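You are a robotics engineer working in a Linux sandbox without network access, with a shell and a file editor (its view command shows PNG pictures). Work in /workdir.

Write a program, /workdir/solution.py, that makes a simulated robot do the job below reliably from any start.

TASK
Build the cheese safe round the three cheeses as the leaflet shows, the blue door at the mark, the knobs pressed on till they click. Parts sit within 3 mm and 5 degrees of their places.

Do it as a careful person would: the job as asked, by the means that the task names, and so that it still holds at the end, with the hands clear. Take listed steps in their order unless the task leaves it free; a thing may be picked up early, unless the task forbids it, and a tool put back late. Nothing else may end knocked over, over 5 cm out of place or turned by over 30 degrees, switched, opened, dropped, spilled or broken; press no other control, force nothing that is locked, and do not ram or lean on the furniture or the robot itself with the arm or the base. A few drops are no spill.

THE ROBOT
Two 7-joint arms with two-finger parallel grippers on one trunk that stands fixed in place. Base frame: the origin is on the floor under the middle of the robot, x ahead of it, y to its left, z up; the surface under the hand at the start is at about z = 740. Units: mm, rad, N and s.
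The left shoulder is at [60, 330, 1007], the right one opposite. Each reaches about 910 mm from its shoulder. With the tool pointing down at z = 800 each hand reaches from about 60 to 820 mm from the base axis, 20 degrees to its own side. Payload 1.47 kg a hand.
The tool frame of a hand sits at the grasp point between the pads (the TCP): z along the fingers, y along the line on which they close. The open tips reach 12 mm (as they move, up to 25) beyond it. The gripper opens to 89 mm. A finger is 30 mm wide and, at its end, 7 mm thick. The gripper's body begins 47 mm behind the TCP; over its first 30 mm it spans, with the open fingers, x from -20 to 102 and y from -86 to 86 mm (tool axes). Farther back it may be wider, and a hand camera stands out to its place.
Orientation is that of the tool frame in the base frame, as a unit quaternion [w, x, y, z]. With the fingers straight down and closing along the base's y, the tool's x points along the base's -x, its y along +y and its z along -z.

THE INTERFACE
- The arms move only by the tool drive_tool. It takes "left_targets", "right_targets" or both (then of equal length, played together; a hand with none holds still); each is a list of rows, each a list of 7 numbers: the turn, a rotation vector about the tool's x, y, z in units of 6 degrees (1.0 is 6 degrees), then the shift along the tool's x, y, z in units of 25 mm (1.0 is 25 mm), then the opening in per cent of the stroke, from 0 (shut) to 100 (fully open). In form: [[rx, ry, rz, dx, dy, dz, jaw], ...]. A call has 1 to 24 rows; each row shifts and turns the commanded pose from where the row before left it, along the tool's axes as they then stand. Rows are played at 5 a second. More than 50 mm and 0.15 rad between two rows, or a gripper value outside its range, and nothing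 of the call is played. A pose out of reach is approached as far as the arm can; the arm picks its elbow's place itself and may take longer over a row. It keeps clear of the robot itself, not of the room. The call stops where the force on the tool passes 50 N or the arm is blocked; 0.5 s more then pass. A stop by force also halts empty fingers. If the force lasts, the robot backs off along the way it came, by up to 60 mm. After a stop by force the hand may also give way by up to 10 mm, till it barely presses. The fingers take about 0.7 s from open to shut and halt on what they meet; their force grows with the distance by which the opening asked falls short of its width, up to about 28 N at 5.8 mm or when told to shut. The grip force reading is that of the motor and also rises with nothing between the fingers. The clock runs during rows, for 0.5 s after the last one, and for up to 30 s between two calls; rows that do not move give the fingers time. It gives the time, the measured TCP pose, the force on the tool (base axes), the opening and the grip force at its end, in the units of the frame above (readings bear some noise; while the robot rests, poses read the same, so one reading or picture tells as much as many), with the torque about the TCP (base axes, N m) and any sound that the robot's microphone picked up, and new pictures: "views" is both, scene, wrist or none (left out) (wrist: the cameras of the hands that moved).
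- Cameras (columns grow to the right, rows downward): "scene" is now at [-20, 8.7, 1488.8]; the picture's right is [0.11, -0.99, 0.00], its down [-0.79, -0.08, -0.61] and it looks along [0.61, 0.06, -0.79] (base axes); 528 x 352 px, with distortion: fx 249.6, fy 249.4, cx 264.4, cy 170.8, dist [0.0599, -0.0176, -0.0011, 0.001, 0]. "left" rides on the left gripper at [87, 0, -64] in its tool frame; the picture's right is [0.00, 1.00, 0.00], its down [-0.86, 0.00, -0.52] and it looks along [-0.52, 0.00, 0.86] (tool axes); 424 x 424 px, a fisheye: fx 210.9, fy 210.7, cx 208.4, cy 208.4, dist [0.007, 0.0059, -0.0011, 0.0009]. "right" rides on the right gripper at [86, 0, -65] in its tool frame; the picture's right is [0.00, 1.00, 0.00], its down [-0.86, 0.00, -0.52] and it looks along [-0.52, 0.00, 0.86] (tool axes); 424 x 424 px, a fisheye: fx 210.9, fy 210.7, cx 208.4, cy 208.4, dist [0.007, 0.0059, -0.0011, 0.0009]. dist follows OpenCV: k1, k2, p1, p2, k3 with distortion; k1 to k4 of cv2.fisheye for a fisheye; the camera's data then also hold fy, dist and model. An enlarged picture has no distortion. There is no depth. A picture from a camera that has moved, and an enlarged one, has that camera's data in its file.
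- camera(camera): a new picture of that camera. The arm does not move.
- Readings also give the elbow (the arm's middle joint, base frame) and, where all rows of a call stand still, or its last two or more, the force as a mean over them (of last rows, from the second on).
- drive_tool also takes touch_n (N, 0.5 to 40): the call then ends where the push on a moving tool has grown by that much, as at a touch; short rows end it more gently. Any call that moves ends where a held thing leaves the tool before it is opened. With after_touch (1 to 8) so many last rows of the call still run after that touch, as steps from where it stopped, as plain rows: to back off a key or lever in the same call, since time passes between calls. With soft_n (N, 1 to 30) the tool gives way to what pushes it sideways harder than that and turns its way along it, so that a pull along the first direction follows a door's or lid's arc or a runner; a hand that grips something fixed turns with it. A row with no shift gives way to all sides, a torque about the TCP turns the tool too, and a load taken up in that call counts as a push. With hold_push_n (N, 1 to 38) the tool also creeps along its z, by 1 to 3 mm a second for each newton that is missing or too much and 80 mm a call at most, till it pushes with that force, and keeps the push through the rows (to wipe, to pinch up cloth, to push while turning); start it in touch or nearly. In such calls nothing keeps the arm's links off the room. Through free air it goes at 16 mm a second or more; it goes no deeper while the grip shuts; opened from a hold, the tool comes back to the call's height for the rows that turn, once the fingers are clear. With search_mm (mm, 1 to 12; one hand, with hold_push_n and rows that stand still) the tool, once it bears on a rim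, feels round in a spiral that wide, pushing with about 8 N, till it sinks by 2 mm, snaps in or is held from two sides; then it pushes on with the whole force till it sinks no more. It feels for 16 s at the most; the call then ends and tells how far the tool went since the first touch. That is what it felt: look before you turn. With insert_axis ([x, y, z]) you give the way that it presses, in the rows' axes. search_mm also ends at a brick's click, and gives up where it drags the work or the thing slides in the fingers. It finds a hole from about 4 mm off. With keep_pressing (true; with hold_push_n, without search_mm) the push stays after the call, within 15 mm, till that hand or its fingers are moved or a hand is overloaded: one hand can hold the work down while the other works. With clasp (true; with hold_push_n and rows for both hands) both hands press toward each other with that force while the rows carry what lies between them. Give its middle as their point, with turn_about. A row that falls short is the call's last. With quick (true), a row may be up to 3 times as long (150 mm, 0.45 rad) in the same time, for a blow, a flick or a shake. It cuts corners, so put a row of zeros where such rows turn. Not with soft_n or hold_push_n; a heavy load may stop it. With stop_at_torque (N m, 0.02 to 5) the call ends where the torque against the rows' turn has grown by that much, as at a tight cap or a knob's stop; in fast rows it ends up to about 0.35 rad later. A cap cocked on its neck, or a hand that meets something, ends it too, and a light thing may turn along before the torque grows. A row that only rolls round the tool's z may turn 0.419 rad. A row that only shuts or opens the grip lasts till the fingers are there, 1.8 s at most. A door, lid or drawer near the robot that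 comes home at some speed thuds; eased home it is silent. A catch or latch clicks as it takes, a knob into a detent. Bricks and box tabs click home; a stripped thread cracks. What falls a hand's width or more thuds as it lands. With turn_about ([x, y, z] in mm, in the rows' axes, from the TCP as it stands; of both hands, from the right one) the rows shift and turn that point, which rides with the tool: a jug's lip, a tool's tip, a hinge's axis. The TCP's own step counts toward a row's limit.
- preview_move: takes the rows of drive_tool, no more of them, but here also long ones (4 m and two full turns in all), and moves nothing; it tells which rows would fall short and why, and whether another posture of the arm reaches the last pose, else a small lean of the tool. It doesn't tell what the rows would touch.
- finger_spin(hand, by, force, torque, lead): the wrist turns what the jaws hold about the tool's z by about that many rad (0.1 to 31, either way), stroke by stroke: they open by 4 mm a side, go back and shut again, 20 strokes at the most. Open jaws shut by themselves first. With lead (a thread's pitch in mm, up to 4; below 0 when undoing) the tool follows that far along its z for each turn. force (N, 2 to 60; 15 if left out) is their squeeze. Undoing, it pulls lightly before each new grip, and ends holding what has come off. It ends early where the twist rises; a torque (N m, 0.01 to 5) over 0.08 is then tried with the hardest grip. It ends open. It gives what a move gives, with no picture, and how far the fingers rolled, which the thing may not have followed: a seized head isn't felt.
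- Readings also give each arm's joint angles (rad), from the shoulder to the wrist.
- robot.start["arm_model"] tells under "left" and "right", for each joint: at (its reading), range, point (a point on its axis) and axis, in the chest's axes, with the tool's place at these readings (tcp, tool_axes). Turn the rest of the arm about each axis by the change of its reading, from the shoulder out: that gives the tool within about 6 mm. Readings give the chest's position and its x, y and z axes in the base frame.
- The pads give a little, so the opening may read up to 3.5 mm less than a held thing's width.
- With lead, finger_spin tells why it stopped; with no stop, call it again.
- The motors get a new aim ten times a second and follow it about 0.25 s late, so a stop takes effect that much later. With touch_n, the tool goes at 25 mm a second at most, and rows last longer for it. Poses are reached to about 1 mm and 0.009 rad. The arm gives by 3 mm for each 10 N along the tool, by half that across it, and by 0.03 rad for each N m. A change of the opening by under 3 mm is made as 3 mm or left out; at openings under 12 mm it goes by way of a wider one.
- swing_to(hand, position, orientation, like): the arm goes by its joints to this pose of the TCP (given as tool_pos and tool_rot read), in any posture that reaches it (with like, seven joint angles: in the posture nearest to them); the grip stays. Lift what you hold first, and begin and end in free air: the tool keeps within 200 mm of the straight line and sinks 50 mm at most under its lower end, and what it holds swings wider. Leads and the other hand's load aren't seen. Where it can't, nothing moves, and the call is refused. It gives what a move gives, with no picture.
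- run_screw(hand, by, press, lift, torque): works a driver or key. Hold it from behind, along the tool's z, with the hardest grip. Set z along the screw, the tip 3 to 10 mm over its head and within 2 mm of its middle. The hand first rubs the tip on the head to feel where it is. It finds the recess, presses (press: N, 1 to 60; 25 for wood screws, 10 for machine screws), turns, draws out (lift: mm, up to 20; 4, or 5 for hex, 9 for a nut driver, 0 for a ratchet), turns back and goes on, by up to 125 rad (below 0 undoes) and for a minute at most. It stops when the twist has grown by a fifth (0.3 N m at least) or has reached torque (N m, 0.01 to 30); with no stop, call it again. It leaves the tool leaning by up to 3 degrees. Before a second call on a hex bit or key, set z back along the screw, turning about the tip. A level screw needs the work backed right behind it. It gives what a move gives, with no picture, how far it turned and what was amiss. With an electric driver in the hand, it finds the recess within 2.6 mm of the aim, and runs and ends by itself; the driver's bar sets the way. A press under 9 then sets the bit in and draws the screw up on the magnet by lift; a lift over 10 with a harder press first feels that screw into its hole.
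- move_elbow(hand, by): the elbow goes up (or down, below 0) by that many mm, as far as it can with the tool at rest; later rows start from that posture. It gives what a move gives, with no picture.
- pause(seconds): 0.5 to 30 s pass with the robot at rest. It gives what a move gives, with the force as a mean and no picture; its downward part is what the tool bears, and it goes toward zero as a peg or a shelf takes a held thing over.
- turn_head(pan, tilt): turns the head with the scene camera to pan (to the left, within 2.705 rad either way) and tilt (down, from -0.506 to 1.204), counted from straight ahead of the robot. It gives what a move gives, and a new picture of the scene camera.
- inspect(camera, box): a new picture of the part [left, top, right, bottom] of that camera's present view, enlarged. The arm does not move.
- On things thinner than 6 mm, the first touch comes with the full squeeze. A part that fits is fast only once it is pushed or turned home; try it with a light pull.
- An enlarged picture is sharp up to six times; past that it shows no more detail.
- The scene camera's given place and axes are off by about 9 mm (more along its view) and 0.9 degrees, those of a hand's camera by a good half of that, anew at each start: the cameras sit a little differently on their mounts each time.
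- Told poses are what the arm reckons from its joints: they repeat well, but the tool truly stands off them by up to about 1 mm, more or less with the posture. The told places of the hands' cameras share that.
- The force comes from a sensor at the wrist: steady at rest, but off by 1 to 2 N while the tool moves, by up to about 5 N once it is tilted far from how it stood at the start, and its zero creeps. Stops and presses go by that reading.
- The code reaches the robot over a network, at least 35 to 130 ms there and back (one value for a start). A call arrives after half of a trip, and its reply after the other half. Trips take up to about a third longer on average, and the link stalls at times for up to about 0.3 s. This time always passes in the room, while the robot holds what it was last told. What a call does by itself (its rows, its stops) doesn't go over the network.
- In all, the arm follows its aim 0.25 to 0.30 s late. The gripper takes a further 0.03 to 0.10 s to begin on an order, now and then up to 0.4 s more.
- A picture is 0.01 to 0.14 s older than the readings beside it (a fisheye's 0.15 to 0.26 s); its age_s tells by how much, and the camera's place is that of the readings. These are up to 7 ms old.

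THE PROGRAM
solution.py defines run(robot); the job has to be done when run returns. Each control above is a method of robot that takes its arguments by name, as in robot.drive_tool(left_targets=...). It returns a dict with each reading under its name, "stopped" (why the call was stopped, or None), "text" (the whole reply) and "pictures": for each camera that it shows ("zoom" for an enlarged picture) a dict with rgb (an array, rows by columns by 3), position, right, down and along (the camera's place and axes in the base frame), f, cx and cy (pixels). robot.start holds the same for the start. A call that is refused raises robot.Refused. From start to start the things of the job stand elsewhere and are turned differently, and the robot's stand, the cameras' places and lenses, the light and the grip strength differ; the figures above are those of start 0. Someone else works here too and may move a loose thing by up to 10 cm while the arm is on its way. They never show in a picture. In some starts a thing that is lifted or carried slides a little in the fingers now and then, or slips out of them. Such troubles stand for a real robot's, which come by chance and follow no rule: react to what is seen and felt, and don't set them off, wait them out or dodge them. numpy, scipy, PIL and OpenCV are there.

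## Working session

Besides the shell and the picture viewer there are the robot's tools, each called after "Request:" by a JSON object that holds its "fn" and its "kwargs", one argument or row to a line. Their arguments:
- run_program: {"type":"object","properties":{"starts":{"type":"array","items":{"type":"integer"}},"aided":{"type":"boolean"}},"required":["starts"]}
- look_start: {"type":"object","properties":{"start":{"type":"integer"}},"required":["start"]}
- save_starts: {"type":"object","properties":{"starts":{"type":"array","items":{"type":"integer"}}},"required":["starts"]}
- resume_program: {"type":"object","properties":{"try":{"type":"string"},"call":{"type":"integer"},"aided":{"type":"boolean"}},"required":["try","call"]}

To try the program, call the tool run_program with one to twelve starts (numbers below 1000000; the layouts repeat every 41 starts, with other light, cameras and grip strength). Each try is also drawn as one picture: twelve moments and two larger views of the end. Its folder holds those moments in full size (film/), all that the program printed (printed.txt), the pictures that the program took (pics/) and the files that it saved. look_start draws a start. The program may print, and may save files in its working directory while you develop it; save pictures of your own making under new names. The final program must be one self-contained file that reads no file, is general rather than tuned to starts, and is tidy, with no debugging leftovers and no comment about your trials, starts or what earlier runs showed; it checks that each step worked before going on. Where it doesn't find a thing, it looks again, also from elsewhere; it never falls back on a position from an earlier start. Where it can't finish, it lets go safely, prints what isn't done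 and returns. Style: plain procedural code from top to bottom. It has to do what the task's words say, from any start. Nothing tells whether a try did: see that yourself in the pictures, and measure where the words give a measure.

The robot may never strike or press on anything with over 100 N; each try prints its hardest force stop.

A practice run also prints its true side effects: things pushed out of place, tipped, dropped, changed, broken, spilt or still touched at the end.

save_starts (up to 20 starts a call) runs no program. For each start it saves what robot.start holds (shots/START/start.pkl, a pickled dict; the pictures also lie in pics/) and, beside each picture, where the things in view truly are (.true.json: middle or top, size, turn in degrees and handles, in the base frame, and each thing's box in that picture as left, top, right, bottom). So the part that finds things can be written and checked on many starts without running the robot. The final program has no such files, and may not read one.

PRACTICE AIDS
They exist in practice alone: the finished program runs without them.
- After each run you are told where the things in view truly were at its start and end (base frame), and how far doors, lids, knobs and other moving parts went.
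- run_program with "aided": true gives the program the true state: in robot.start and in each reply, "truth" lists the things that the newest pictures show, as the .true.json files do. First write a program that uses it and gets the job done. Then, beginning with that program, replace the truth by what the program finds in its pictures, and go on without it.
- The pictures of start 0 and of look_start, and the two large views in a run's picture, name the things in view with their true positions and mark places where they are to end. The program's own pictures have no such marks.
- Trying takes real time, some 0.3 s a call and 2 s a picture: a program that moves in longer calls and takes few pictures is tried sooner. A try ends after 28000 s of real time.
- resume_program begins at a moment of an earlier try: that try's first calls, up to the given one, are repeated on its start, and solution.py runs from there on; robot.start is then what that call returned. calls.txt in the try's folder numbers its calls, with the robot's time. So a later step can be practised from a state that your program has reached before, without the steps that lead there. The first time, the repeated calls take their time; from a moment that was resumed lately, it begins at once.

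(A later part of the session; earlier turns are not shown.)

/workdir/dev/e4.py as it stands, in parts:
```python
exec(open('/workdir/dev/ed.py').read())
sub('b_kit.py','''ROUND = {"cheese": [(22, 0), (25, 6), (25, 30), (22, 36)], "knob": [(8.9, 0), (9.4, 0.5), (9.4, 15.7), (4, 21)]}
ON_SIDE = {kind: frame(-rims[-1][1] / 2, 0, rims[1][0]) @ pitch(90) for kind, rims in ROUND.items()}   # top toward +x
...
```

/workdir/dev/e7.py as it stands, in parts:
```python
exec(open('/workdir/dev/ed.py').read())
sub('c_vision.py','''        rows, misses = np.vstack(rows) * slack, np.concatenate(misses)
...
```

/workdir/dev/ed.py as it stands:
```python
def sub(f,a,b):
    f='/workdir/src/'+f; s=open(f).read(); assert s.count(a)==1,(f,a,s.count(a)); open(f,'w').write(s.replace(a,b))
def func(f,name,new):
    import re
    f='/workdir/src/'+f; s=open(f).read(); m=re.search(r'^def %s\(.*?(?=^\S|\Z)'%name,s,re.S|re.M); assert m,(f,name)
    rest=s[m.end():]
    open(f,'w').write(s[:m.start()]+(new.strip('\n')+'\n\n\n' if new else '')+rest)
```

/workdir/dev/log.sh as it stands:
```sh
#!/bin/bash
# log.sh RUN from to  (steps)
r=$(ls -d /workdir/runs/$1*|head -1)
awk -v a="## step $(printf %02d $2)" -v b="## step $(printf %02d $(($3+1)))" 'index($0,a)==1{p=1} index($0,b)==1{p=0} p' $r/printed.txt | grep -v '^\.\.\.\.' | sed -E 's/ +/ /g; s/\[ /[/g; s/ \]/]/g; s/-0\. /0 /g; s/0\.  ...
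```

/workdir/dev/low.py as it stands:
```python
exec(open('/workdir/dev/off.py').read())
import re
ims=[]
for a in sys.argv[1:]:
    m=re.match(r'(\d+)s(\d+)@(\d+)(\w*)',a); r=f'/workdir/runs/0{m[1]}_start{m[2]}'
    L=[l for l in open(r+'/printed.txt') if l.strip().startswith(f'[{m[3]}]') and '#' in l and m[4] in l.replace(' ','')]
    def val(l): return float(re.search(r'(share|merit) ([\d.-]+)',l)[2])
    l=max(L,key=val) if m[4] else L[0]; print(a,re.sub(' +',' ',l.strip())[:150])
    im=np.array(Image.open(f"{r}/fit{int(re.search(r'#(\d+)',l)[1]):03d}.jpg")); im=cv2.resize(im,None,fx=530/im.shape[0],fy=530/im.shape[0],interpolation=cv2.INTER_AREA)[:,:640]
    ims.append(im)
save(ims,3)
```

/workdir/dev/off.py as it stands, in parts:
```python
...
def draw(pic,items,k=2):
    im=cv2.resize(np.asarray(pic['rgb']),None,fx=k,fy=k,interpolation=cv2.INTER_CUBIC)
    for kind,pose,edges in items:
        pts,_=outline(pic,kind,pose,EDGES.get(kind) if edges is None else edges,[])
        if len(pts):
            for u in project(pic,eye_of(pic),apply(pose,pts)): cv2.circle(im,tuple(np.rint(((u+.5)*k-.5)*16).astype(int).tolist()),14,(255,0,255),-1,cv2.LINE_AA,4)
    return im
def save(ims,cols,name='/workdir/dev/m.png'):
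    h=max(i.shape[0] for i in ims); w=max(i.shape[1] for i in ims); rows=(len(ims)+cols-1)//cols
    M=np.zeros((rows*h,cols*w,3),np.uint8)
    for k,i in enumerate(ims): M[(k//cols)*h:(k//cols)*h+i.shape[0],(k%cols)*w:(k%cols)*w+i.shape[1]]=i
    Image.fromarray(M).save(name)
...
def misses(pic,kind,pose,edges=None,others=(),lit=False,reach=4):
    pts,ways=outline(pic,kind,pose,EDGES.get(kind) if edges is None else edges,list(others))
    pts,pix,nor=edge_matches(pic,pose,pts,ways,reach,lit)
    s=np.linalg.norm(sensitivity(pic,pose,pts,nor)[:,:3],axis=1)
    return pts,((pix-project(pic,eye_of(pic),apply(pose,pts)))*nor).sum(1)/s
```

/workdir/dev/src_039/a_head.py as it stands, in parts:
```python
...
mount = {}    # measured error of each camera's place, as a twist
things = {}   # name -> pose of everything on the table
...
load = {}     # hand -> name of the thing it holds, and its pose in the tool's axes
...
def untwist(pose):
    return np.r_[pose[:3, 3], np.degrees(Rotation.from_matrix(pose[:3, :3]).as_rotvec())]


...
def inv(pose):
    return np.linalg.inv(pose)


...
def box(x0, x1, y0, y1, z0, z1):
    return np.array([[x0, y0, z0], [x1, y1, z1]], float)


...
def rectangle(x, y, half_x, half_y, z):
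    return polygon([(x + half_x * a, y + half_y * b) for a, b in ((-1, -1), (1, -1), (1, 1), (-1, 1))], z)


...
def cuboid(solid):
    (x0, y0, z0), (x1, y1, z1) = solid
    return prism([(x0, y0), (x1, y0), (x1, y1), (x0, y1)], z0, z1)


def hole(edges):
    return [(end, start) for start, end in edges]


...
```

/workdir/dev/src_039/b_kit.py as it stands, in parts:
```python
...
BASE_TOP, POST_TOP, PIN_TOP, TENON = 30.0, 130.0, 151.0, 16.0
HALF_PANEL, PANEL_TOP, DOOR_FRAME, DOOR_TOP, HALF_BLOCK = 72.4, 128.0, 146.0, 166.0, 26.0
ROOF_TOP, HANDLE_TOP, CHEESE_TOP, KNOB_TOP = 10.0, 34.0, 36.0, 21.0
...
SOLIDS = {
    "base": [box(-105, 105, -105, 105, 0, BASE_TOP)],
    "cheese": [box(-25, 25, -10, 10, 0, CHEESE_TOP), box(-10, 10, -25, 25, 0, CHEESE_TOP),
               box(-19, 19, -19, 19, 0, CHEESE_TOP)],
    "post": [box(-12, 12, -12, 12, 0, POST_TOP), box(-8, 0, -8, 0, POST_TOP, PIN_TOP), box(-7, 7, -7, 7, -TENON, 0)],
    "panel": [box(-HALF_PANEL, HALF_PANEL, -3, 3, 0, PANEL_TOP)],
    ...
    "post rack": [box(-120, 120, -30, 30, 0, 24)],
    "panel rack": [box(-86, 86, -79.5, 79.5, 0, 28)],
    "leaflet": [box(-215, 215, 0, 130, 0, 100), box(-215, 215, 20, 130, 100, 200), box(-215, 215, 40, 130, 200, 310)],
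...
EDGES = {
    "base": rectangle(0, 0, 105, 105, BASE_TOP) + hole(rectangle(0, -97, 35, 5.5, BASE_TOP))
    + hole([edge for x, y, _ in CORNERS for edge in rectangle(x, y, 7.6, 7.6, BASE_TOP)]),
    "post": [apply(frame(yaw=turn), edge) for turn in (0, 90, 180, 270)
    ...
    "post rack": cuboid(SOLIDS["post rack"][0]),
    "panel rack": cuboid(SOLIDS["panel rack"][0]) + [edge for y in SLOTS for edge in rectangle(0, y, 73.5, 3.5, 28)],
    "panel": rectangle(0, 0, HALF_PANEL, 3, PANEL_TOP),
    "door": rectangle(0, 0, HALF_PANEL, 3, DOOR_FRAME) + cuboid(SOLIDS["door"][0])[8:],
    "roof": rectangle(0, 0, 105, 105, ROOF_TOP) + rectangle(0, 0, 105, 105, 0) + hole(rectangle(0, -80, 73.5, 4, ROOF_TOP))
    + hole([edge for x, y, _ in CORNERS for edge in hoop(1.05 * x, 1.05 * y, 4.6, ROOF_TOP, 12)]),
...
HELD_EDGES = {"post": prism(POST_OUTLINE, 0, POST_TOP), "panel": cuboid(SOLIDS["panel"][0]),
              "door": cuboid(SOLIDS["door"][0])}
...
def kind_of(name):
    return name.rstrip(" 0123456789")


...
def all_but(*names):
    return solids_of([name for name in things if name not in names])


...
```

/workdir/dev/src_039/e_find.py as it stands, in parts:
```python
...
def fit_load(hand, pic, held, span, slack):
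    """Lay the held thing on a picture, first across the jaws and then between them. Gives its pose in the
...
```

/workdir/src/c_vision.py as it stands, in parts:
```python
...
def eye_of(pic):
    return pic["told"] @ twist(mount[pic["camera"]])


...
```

View /workdir/dev/m.png

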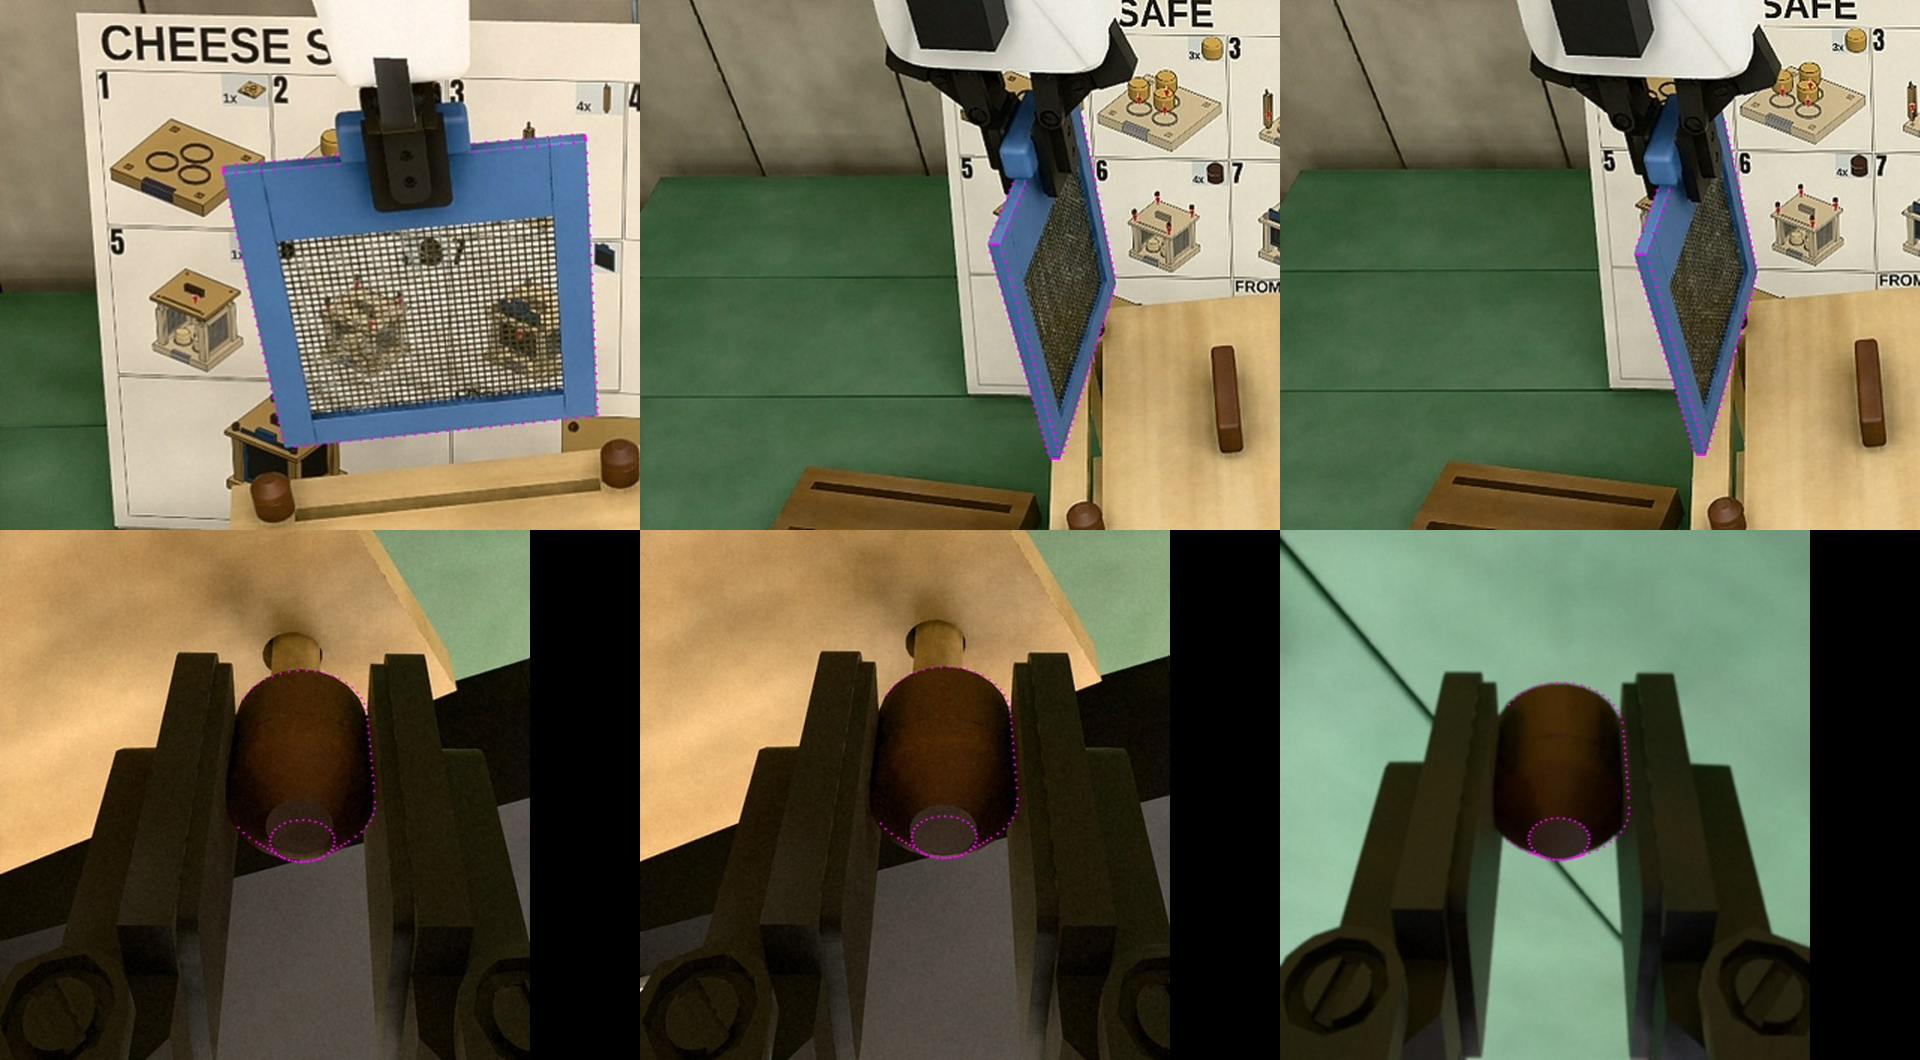

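```bash
cd /workdir && for r in runs/033_* runs/039_*; do grep -h "head#" $r/printed.txt | sed -E 's/ +/ /g; s/\[ /[/g; s/ \]/]/g' | awk -v r=${r: -11} '{print r, $0}' | cut -c1-150; done | grep -v start60
```

```text
033_start12  [283] head#113 panel 1 slid [-0.68 0.69 0.17 0.6 0.1 0.03] merit 1.00 
033_start12  [314] head#123 panel 2 slid [-0.5 -0.57 0.51 0.05 0.06 -0.22] merit 1.00 
033_start12  [346] head#133 panel 3 slid [-1.5 0.24 0.07 0.11 0.04 0.04] merit 0.98 
033_start13  [295] head#115 panel 1 slid [0.59 -0.17 0.47 0.32 -0.1 -0.1] merit 0.95 
033_start13  [333] head#125 panel 2 slid [0.66 0.41 0.29 -0.09 0.12 -0.45] merit 0.95 
033_start13  [368] head#135 panel 3 slid [0.71 0.15 1.29 0.04 0.13 -0.18] merit 0.98 
033_start14  [286] head#113 panel 1 slid [0.35 -0.02 0.3 0.65 0.05 0.03] merit 0.98 
033_start14  [317] head#123 panel 2 slid [0.72 -0.24 -0.14 -0.2 0.36 -0.13] merit 0.95 
033_start14  [355] head#133 panel 3 slid [-1.59 0.29 -0.17 0.17 -0.24 0.28] merit 0.97 
033_start15  [316] head#131 panel 1 slid [-1.16 0.22 0.93 0.45 0.12 -0.16] merit 0.94 
033_start15  [352] head#141 panel 2 slid [-0.87 -0.42 0.88 -0.11 0.03 -0.4] merit 0.97 
033_start15  [385] head#151 panel 3 slid [1.53 -0.39 0.9 -0.2 0.07 -0.19] merit 0.96 
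033_start16  [242] head#107 panel 1 slid [2.31 -0.15 0.47 -0.03 0.08 0.41] merit 0.98 
033_start16  [271] head#117 panel 2 slid [-1.86 0.28 -0.85 0.21 -0.02 -0.38] merit 0.83 
033_start16  [306] head#127 panel 3 slid [0.52 0.15 -0.08 -0.54 -0.19 0.44] merit 0.97 
033_start17  [282] head#113 panel 1 slid [-0.02 -0.33 -0.24 0.5 0.08 -0.54] merit 1.00 
033_start17  [311] head#123 panel 2 slid [1.03 -0.04 -0.91 0.08 0.04 -0.55] merit 0.90 
033_start17  [345] head#133 panel 3 slid [0.42 -1.02 -0.58 0.09 0.07 -0.41] merit 0.96 
033_start18  [254] head#110 panel 1 slid [0.29 -0.1 0.08 0.34 0.04 0.] merit 0.98 
033_start18  [283] head#120 panel 2 slid [0.22 -0.13 0.02 -0.51 0.3 0.43] merit 0.96 
033_start18  [319] head#130 panel 3 slid [-0.65 0.91 1.36 0.05 2.28 0.15] merit 0.95 
033_start19  [249] head#109 panel 1 slid [1.62 0.86 0.96 0.53 -0.16 0.05] merit 0.94 
033_start19  [286] head#119 panel 2 slid [16.59 0.71 2.42 0.32 -0.15 -0.] merit 0.83 
033_start19  [339] head#131 panel 2 slid [-13.98 -0.67 0.61 -0.06 0.03 -0.01] merit 0.82 
033_start19  [380] head#141 panel 3 slid [-0.79 -0.65 1.02 -0.27 0.29 0.09] merit 0.99 
039_start42  [259] head#111 panel 1 slid [-0.95 -0.25 -0.46 0.55 0.07 -0.01] merit 0.95 truth-belief [-0.97 -0.45 -0.87]
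039_start42  [292] head#123 panel 2 slid [2.36 -0.41 0.29 -0.02 -0.02 0.31] merit 0.97 truth-belief [-1.41 -0.22 0.31]
039_start42  [324] head#135 panel 3 slid [0.6 0.25 -0.37 -0.61 0.12 0.28] merit 0.94 truth-belief [-0.55 -1.46 -0.87]
039_start42  [537] head#208 door slid [-0.72 -0.65 -4.33 -0.53 -0.34 0.08] merit 0.94 truth-belief [1.06 0.46 -4.63]
039_start42  [564] head#211 door slid [1.39 -0.6 0.74 0.05 3.14 -0.19] merit 0.89 truth-belief [-0.58 -0.99 -2.14]
039_start44  [259] head#111 panel 1 slid [-0.68 0.22 0.11 0.45 -0.06 -0.44] merit 0.98 truth-belief [0.18 0.9 -0.29]
039_start44  [290] head#123 panel 2 slid [0.09 0.12 0.5 0.13 0.31 -0.54] merit 0.98 truth-belief [-0.6 0.35 0.59]
039_start44  [325] head#135 panel 3 slid [1.29 0.19 -0.73 0.08 0.25 -0.39] merit 0.81 truth-belief [0.09 0.3 0.12]
039_start44  [543] head#210 door slid [-0.88 0.66 -1.32 0.06 0.06 -0.28] merit 0.99 truth-belief [0.39 0.51 -1.56]
039_start57  [237] head#109 panel 1 slid [1.01 -0.17 -0.34 -0.16 0.15 -0.01] merit 0.97 truth-belief [-0.12 0.3 -0.74]
039_start57  [280] head#121 panel 2 slid [-0.33 -0.7 0.64 -0.24 0.35 -0.37] merit 0.93 truth-belief [-0.42 -0.31 0.83]
039_start57  [316] head#133 panel 3 slid [-0.65 -0.34 0.41 -0.76 0.04 -0.38] merit 0.97 truth-belief [-0.91 0.51 0.45]
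039_start57  [576] head#219 door slid [0.48 -0.61 -1.57 -0.59 0.1 -0.19] merit 0.61 truth-belief [0.04 -0.17 -1.48]
039_start59  [275] head#120 panel 1 slid [0.73 -0.1 -0.11 0.36 0.27 -0.04] merit 0.83 truth-belief [-0.68 0.03 -0.42]
039_start59  [317] head#133 panel 2 slid [0.14 0.64 -0.67 0.05 0.22 0.4] merit 0.96 truth-belief [0.02 -0.04 -0.37]
039_start59  [355] head#145 panel 3 slid [-0.24 0.6 -1.67 0.18 0.49 0.14] merit 0.95 truth-belief [0.48 0.65 -0.94]
039_start59  [584] head#219 door slid [1.01 -0.74 -0.79 -0.02 -0.13 0.02] merit 0.98 truth-belief [-0.02 0.21 -0.46]
```

```bash
cd /workdir && grep -n "@@\|TROUBLE" runs/039_start42/printed.txt | cut -c1-150; dev/log.sh 039_start42 13 21 | grep "rack d" | cut -c1-120 | awk 'NR%2==0'; grep -n "turn_head" runs/039_start42/calls.txt | cut -c1-120
```

```text
1:@@ layout 1 [('roof', 'travel', 8, 0), ('knob', 'travel', 400, 150), ('knob', 'travel', 30, 150)]
261:@@ inject roof travel 8 0 at [ 545.   88. 1030.] goal [550.  90. 900.] base [550.  90.]
263:!! [357] t=555.6 TROUBLE ('the roof slipped out of the fingers',) in check_load < drive < travel < hover < bring < put_roof
264:@@ truth roof [([536, 80, 938], 0)]
271:@@ found [('roof', [544.0, 81.0, 910.0])]
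298:@@ inject knob travel 400 150 at [ 569. -112.  894.] goal [644.  17. 910.] base [550.  90.]
300:!! [396] t=610.7 TROUBLE ('the knob slipped out of the fingers',) in check_load < drive < travel < hover < bring < put_knob
301:@@ truth knob [([352, 24, 750], 0), ([551, -180, 750], 0), ([420, -144, 750], 0)]
308:@@ found [('knob 4', [570.0, -111.0, 740.0])]
312:@@ inject knob travel 30 150 at [644.  -1. 995.] goal [644.  17. 910.] base [550.  90.]
313:!! [418] t=648.0 TROUBLE ('the robot refused: the rows must be a list of 1 to 24 entries',) in call < call < call < drive < travel < hover
318:@@ truth knob [([352, 24, 750], 0), ([551, -180, 750], 0), ([636, -145, 750], 0)]
325:@@ found [('knob 4', [570.0, -111.0, 740.0])]
405:!! [561] t=850.4 TROUBLE ('the door hangs lower than it seemed',) in dip < g < thread < put_door < install < persist
 [369] fit#153 post rack d[-0.97 0.43 -0.23 0 -0.02 -0.16] share 0.97 at [363.11 290.57 739.77] -89.3
 [369] fit#155 panel rack d[-0.03 0.81 0.14 0.04 -0.05 -0.21] share 0.99 at [542.55 343.04 740.14] -99.3
 [408] fit#176 post rack d[-1.09 1.3 -0.19 -0.01 -0.02 -0.16] share 0.96 at [363.98 290.7 739.81] -89.3
 [408] fit#178 panel rack d[-0.28 1.59 0.07 0.01 -0.06 -0.21] share 1.00 at [543.36 343.17 740.07] -99.3
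 [437] fit#184 post rack d[-1.06 0.81 -0.22 0 -0.03 -0.15] share 0.96 at [363.49 290.66 739.78] -89.3
 [437] fit#186 panel rack d[-0.14 1.19 0.08 0.03 -0.06 -0.21] share 0.99 at [542.94 343.09 740.08] -99.3
3:3 10.3 s turn_head
360:360 561.9 s turn_head
363:363 564.9 s turn_head
399:399 618.5 s turn_head
402:402 621.5 s turn_head
427:427 664.1 s turn_head
430:430 667.0 s turn_head
```

```bash
cd /workdir && cat > dev/t23.py <<'E'
exec(open('/workdir/dev/off.py').read())
ims=[]
for r,n in (('039_start42',208),('039_start42',123),('039_start44',210)):
    p,hand,name,before,T,th,m=pickle.load(open(f'/workdir/runs/{r}/held{n:03d}.pkl','rb')); mount.update(m); things.clear(); things.update(th)
    pic=dict(p,soft=cv2.GaussianBlur(np.asarray(p["rgb"], np.float32), (0, 0), 0.7)); k=kind_of(name)
    print(r,n,(T@before)[:3,3],pic['told'][:3,3],pic['told'][:3,2],pic['f'],pic['rgb'].shape,m['scene'],pic.get('age_s'))
    im=draw(pic,[(k,T@before,HELD_EDGES[k])],2); ims.append(im[:,200:850])
save(ims,3)
E
python dev/t23.py
```

```text
039_start42 208 [540.57 168.53 957.31] [ -15.3   -0.  1494.5] [ 0.66 -0.   -0.75] 905.8 (354, 528, 3) [-0.15 -1.13 -7.99 -0.01 -0.02  0.28] 0.029
039_start42 123 [554.58  55.65 951.  ] [ -15.3   -0.  1494.5] [ 0.66 -0.   -0.75] 989.8 (354, 528, 3) [-0.15 -1.13 -7.99 -0.01 -0.02  0.28] 0.035
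039_start44 210 [409.97   0.84 958.24] [ -15.3   -0.  1494.4] [ 0.66 -0.   -0.75] 1055.4 (354, 528, 3) [ 2.9   4.3  -6.83  0.   -0.34  0.  ] 0.023
```

View /workdir/dev/m.png

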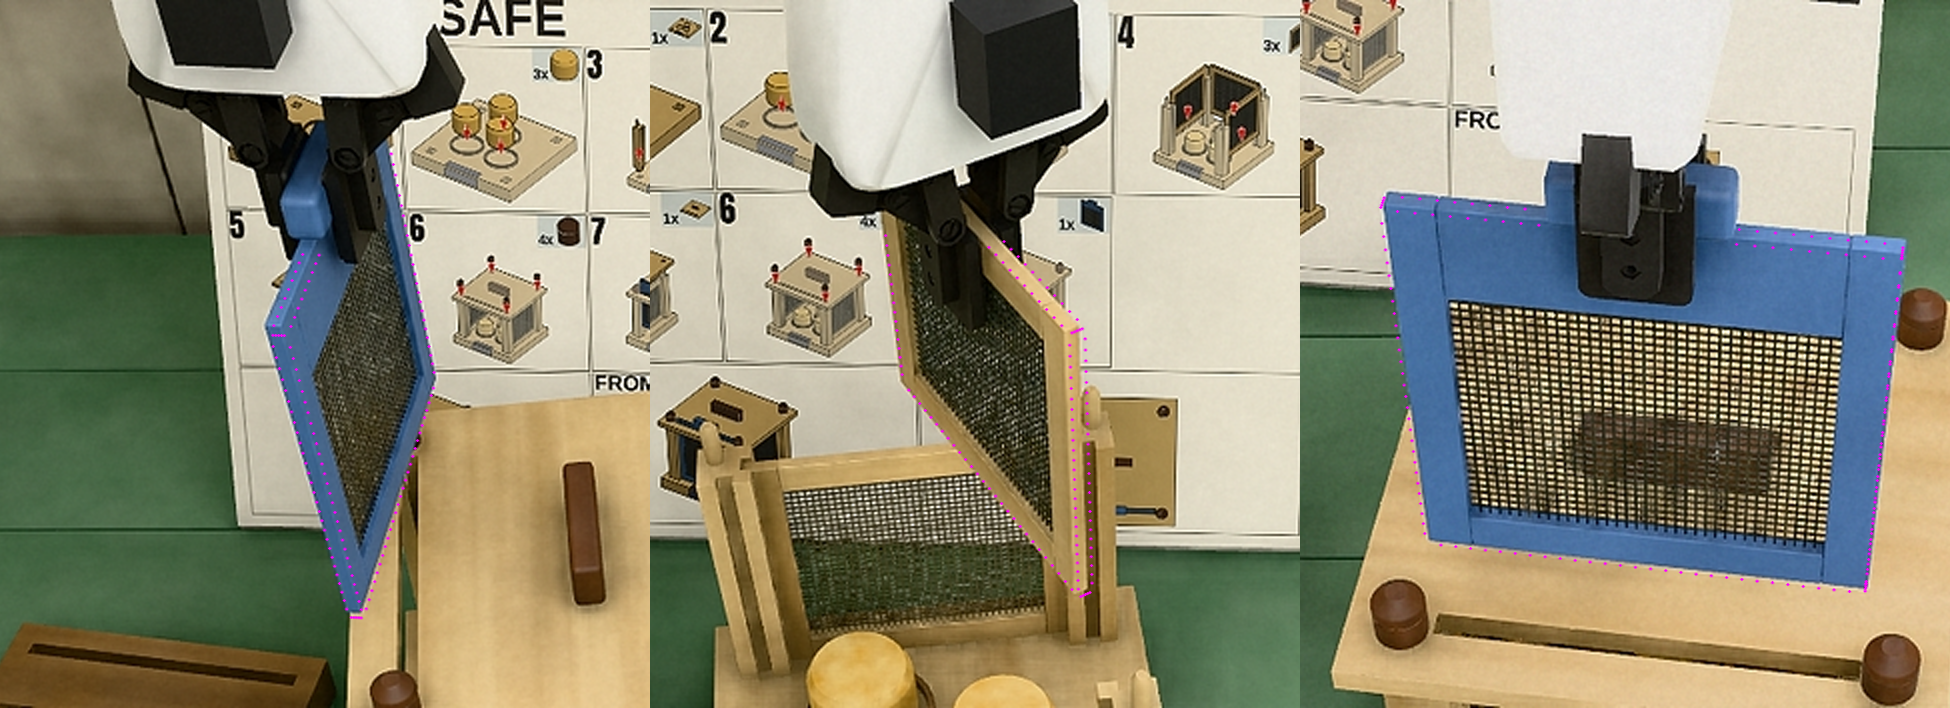

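```bash
cd /workdir && cat > dev/e8.py <<'E'
exec(open('/workdir/dev/ed.py').read())
sub('b_kit.py','hole(rectangle(0, -97, 35, 5.5, BASE_TOP))','hole(rectangle(0, -96.3, 34.9, 5.8, BASE_TOP))')
sub('b_kit.py','rectangle(x, y, 7.6, 7.6, BASE_TOP)','rectangle(x, y, 7.4, 7.4, BASE_TOP)')
sub('b_kit.py','rectangle(0, -80, 73.5, 4, ROOF_TOP)','rectangle(0, -80, 73.6, 4.3, ROOF_TOP)')
sub('b_kit.py','rectangle(0, y, 73.5, 3.5, 28)','rectangle(0, y, 74, 3.5, 28)')
sub('b_kit.py','box(-86, 86, -79.5, 79.5, 0, 28)','box(-85.9, 85.9, -79.8, 79.8, 0, 28)')
E
python dev/e8.py; cat > dev/t23.py <<'E'
exec(open('/workdir/dev/off.py').read())
import re
C=[]
for r in sorted(glob.glob('/workdir/runs/033_*')+glob.glob('/workdir/runs/039_*')):
    if r.endswith('60'): continue
    for m in re.finditer(r'head#(\d+)',open(r+'/printed.txt').read()): C.append((r,int(m[1])))
slack=eval(sys.argv[1]); out=[]
for r,n in C:
    p,hand,name,before,T,th,m=pickle.load(open(f'{r}/held{n:03d}.pkl','rb')); mount.update(m); things.clear(); things.update(th)
    pic=dict(p,soft=cv2.GaussianBlur(np.asarray(p["rgb"], np.float32), (0, 0), 0.7)); k=kind_of(name)
    tool=lambda h:T; load[hand]=name,before
    held,mer=fit_load(hand,pic,before,[6,0,7,0,5,0],np.array(slack)); held,mer=fit_load(hand,pic,held,[6,0,7,0,5,0],np.array(slack))
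    d=untwist(inv(before)@held); way=(eye_of(pic)-T@before)[:3,3]; s=abs(way@(T@before)[:3,1])/np.linalg.norm(way)
    if mer>0.55 and (r[-2:],n) not in(('19',131),('42',211),('18',130)): out.append(np.r_[d,mer,s,k=='door'])
o=np.array(out); np.set_printoptions(precision=2)
print(slack,len(o))
for nm,sel in(('oblique',(o[:,7]<0.45)&(o[:,8]==0)),('facing',(o[:,7]>=0.45)&(o[:,8]==0))): print(nm,sel.sum(),'rms',np.sqrt((o[sel,:6]**2).mean(0)),'max',np.abs(o[sel,:6]).max(0),o[sel,6].min().round(2))
print(o[o[:,8]==1,:8])
E
python dev/t23.py "[2,0.5,2,0.3,2,0.3]" > /tmp/a & python dev/t23.py "[1,3,1,1,1,1]" > /tmp/b; wait; cat /tmp/a /tmp/b
```

```text
[2, 0.5, 2, 0.3, 2, 0.3] 39
oblique 19 rms [1.32 0.39 0.97 0.17 0.23 0.36] max [2.6  1.08 2.45 0.5  0.5  0.59] 0.81
facing 16 rms [0.78 1.16 0.48 0.47 0.14 0.22] max [1.33 1.73 1.04 0.7  0.3  0.51] 0.83
[[-1.85 -0.89  4.81 -0.49  0.24 -0.06  0.94  0.26]
 [ 0.71  0.61  1.19 -0.08  0.05  0.29  0.99  0.62]
 [ 0.73 -0.99  1.62 -0.52 -0.09  0.18  0.94  0.75]
 [ 0.74  0.82  0.64 -0.03  0.09 -0.07  0.99  0.66]]
[1, 3, 1, 1, 1, 1] 39
oblique 19 rms [1.15 0.46 0.88 0.19 0.22 0.37] max [2.62 1.01 1.74 0.51 0.4  0.62] 0.82
facing 16 rms [0.8  1.15 0.39 0.5  0.13 0.25] max [1.33 1.73 0.72 0.75 0.27 0.55] 0.83
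[[-1.27 -0.67  3.94 -0.55  0.36 -0.1   0.94  0.26]
 [ 0.73  0.98  0.71 -0.15  0.    0.27  0.98  0.62]
 [ 0.73 -1.04  1.59 -1.06 -0.11  0.24  0.89  0.75]
 [ 0.91  1.44 -0.08 -0.15  0.04 -0.16  0.98  0.66]]
```

```bash
cd /workdir && cat > dev/t24.py <<'E'
exec(open('/workdir/dev/off.py').read())
for r,n in (('039_start42',208),('039_start44',210),('039_start57',219),('039_start59',219),('039_start44',111),('039_start59',120),('039_start42',123)):
    p,hand,name,before,T,th,m=pickle.load(open(f'/workdir/runs/{r}/held{n:03d}.pkl','rb')); mount.update(m); things.clear(); things.update(th)
    pic=dict(p,soft=cv2.GaussianBlur(np.asarray(p["rgb"], np.float32), (0, 0), 0.7)); k=kind_of(name)
    tool=lambda h:T; load[hand]=name,before; H0=DOOR_FRAME if k=='door' else PANEL_TOP; res=[]
    for dh in (-1,0,1,2,3):
        HELD_EDGES[k]=cuboid(box(-HALF_PANEL,HALF_PANEL,-3,3,0,H0+dh)); SOLIDS[k][0]=box(-HALF_PANEL,HALF_PANEL,-3,3,0,H0+dh)
        held=before
        for _ in range(2): held,mer=fit_load(hand,pic,held,[6,0,7,0,5,0],np.array([2,3,2,1,1,1]))
        pts,mi=misses(pic,k,T@held,HELD_EDGES[k],all_but(),reach=2)
        res.append(f"{dh}: {np.mean(np.minimum(np.abs(mi),0.5)):.3f} {untwist(inv(before)@held)[:3].round(1)}")
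    print(r[-2:],k,' | '.join(res))
E
python dev/t24.py
```

```text
42 door -1: 0.116 [-1.6 -0.8  4.2] | 0: 0.123 [-1.3 -0.7  3.9] | 1: 0.129 [ 0.3 -0.   2.6] | 2: 0.136 [1.1 0.3 2. ] | 3: 0.148 [2.2 0.8 0.8]
44 door -1: 0.103 [0.7 0.1 1.8] | 0: 0.089 [0.7 0.9 0.8] | 1: 0.074 [0.7 1.5 0.1] | 2: 0.074 [ 0.6  1.9 -0.5] | 3: 0.084 [ 0.6  2.5 -1.1]
57 door -1: 0.098 [ 0.7  1.  -0.2] | 0: 0.136 [ 0.7 -1.   1.6] | 1: 0.126 [ 0.7 -0.2  0.9] | 2: 0.126 [0.7 0.5 0.2] | 3: 0.133 [ 0.6  1.2 -0.4]
59 door -1: 0.081 [ 1.1  2.9 -1.7] | 0: 0.097 [ 0.9  1.5 -0.1] | 1: 0.078 [ 0.9  2.  -0.7] | 2: 0.075 [ 1.   2.6 -1.3] | 3: 0.081 [ 1.   3.2 -2. ]
44 panel -1: 0.099 [-0.8  0.   0.6] | 0: 0.095 [-0.8  0.7 -0.1] | 1: 0.099 [-0.9  1.5 -0.8] | 2: 0.106 [-0.9  2.3 -1.7] | 3: 0.102 [-0.8 -0.3  0.9]
59 panel -1: 0.156 [1.2 0.7 0.2] | 0: 0.173 [ 1.3  1.1 -0.1] | 1: 0.170 [ 1.4  1.8 -0.7] | 2: 0.145 [ 1.2 -0.   0.9] | 3: 0.134 [1.2 0.6 0.4]
42 panel -1: 0.121 [ 2.1  0.5 -0.1] | 0: 0.110 [ 2.7  0.2 -0.8] | 1: 0.131 [ 2.9  0.1 -0.9] | 2: 0.165 [1.6 0.7 0.1] | 3: 0.178 [1.1 0.9 0.3]
```

```bash
cd /workdir && grep "@@\|follow\|grasp" runs/039_start43/printed.txt | sed -n 5,22p | cut -c1-150; grep "@@\|follow\|grasp" runs/039_start46/printed.txt | sed -n 5,20p | cut -c1-150; python dev/low.py 39s43@112cheese 39s43@163cheese 39s43@193cheese 39s43@198cheese 39s46@170cheese 39s46@184cheese
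```

```text
  [89] grasp cost 2.6 right cheese 3 at [405. -78. 740.] tilt 0
@@ inject cheese travel 10 0 at [527. 100. 850.] goal [527. 100. 770.] base [519. 131.]
@@ truth cheese [([582, 131, 790], 173), ([470, -286, 758], 0), ([420, -363, 758], 0)]
@@ found [('cheese 3', [527.0, 100.0, 770.0])]
  [109] grasp cost 6.8 right cheese 3 at [527.31 100.49 770.  ] tilt 0
  [114] follow base False [519.3  130.95] -> [519.3  130.95]
@@ found [('cheese 3', [584.0, 130.0, 770.0])]
  [123] grasp cost 3.2 right cheese 1 at [ 417. -363.  740.] tilt 0
  [139] grasp cost 4.8 right cheese 2 at [ 468. -285.  740.] tilt 12
  [160] grasp cost 7.6 right cheese 3 at [584.3  129.95 770.  ] tilt 0
  [165] follow cheese 3 False [584.3  129.95] -> [584.3  129.95]
@@ found [('cheese 3', [596.0, 133.0, 770.0])]
  [175] grasp cost 8.2 left cheese 3 at [595.69 132.91 770.  ] tilt 0
  [195] follow cheese 3 True [595.69 132.91] -> [607.69 129.91]
  [195] grasp cost 3.6 left cheese 3 at [607.69 129.91 770.  ] tilt 0
  [200] follow cheese 3 False [607.69 129.91] -> [607.69 129.91]
@@ found [('cheese 3', [597.0, 134.0, 770.0])]
  [209] grasp cost 6.2 left cheese 3 at [596.95 133.86 770.  ] tilt 0
  [70] grasp cost 2.2 right knob 4 at [402.  -3. 740.] tilt 0
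  [115] grasp cost 2.7 right cheese 2 at [ 420. -273.  740.] tilt 0
@@ inject cheese travel 50 0 at [470. -96. 850.] goal [480. -61. 770.] base [480. -29.]
@@ truth cheese [([461, -124, 788], 0), ([424, -412, 758], 0), ([518, -554, 758], 0)]
@@ found [('cheese 2', [452.0, -123.0, 770.0])]
  [135] grasp cost 3.1 right cheese 3 at [ 423. -411.  740.] tilt 0
  [151] grasp cost 3.6 right cheese 1 at [ 516. -555.  740.] tilt 0
  [167] grasp cost 4.4 right cheese 2 at [ 451.88 -123.49  770.  ] tilt 0
  [172] follow cheese 2 False [ 451.88 -123.49] -> [ 451.88 -123.49]
@@ found [('cheese 2', [452.0, -121.0, 770.0])]
  [181] grasp cost 6.1 right cheese 2 at [ 451.8  -120.59  770.  ] tilt 0
  [186] follow cheese 2 False [ 451.8  -120.59] -> [ 451.8  -120.59]
@@ found [('cheese 2', [452.0, -121.0, 770.0])]
  [195] grasp cost 6.1 right cheese 2 at [ 451.8  -120.59  770.  ] tilt 0
  [200] follow cheese 2 False [ 451.8  -120.59] -> [ 451.8  -120.59]
@@ found [('cheese 2', [452.0, -121.0, 770.0])]
39s43@112cheese [112] fit#59 cheese d[-1.45 -4.84 0. -0. -0. -2.01] share 0.25 at [531.47 98.82 795. ] 42.7
39s43@163cheese [163] fit#89 cheese d[ 3.71 -1.47 0. -0. 0. -2.39] share 0.27 at [586.31 157.67 795. ] -122.4
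39s43@193cheese [193] fit#121 cheese d[-3.67 -1.05 0. 0. 0. 0. ] share 0.39 at [577.03 130.36 770. ] 0.0
39s43@198cheese [198] fit#138 cheese d[-6.9 1.94 0. -0. 0. 17.1 ] share 0.31 at [624.55 113.3 795. ] 107.1
39s46@170cheese [170] fit#69 cheese d[-1.68 5.21 0. 0. -0. 7.47] share 0.29 at [ 464.22 -123.71 795. ] -142.5
39s46@184cheese [184] fit#84 cheese d[ 1.28 -4.99 0. -0. 0. 7.27] share 0.29 at [ 435.08 -145.67 795. ] 37.3
```

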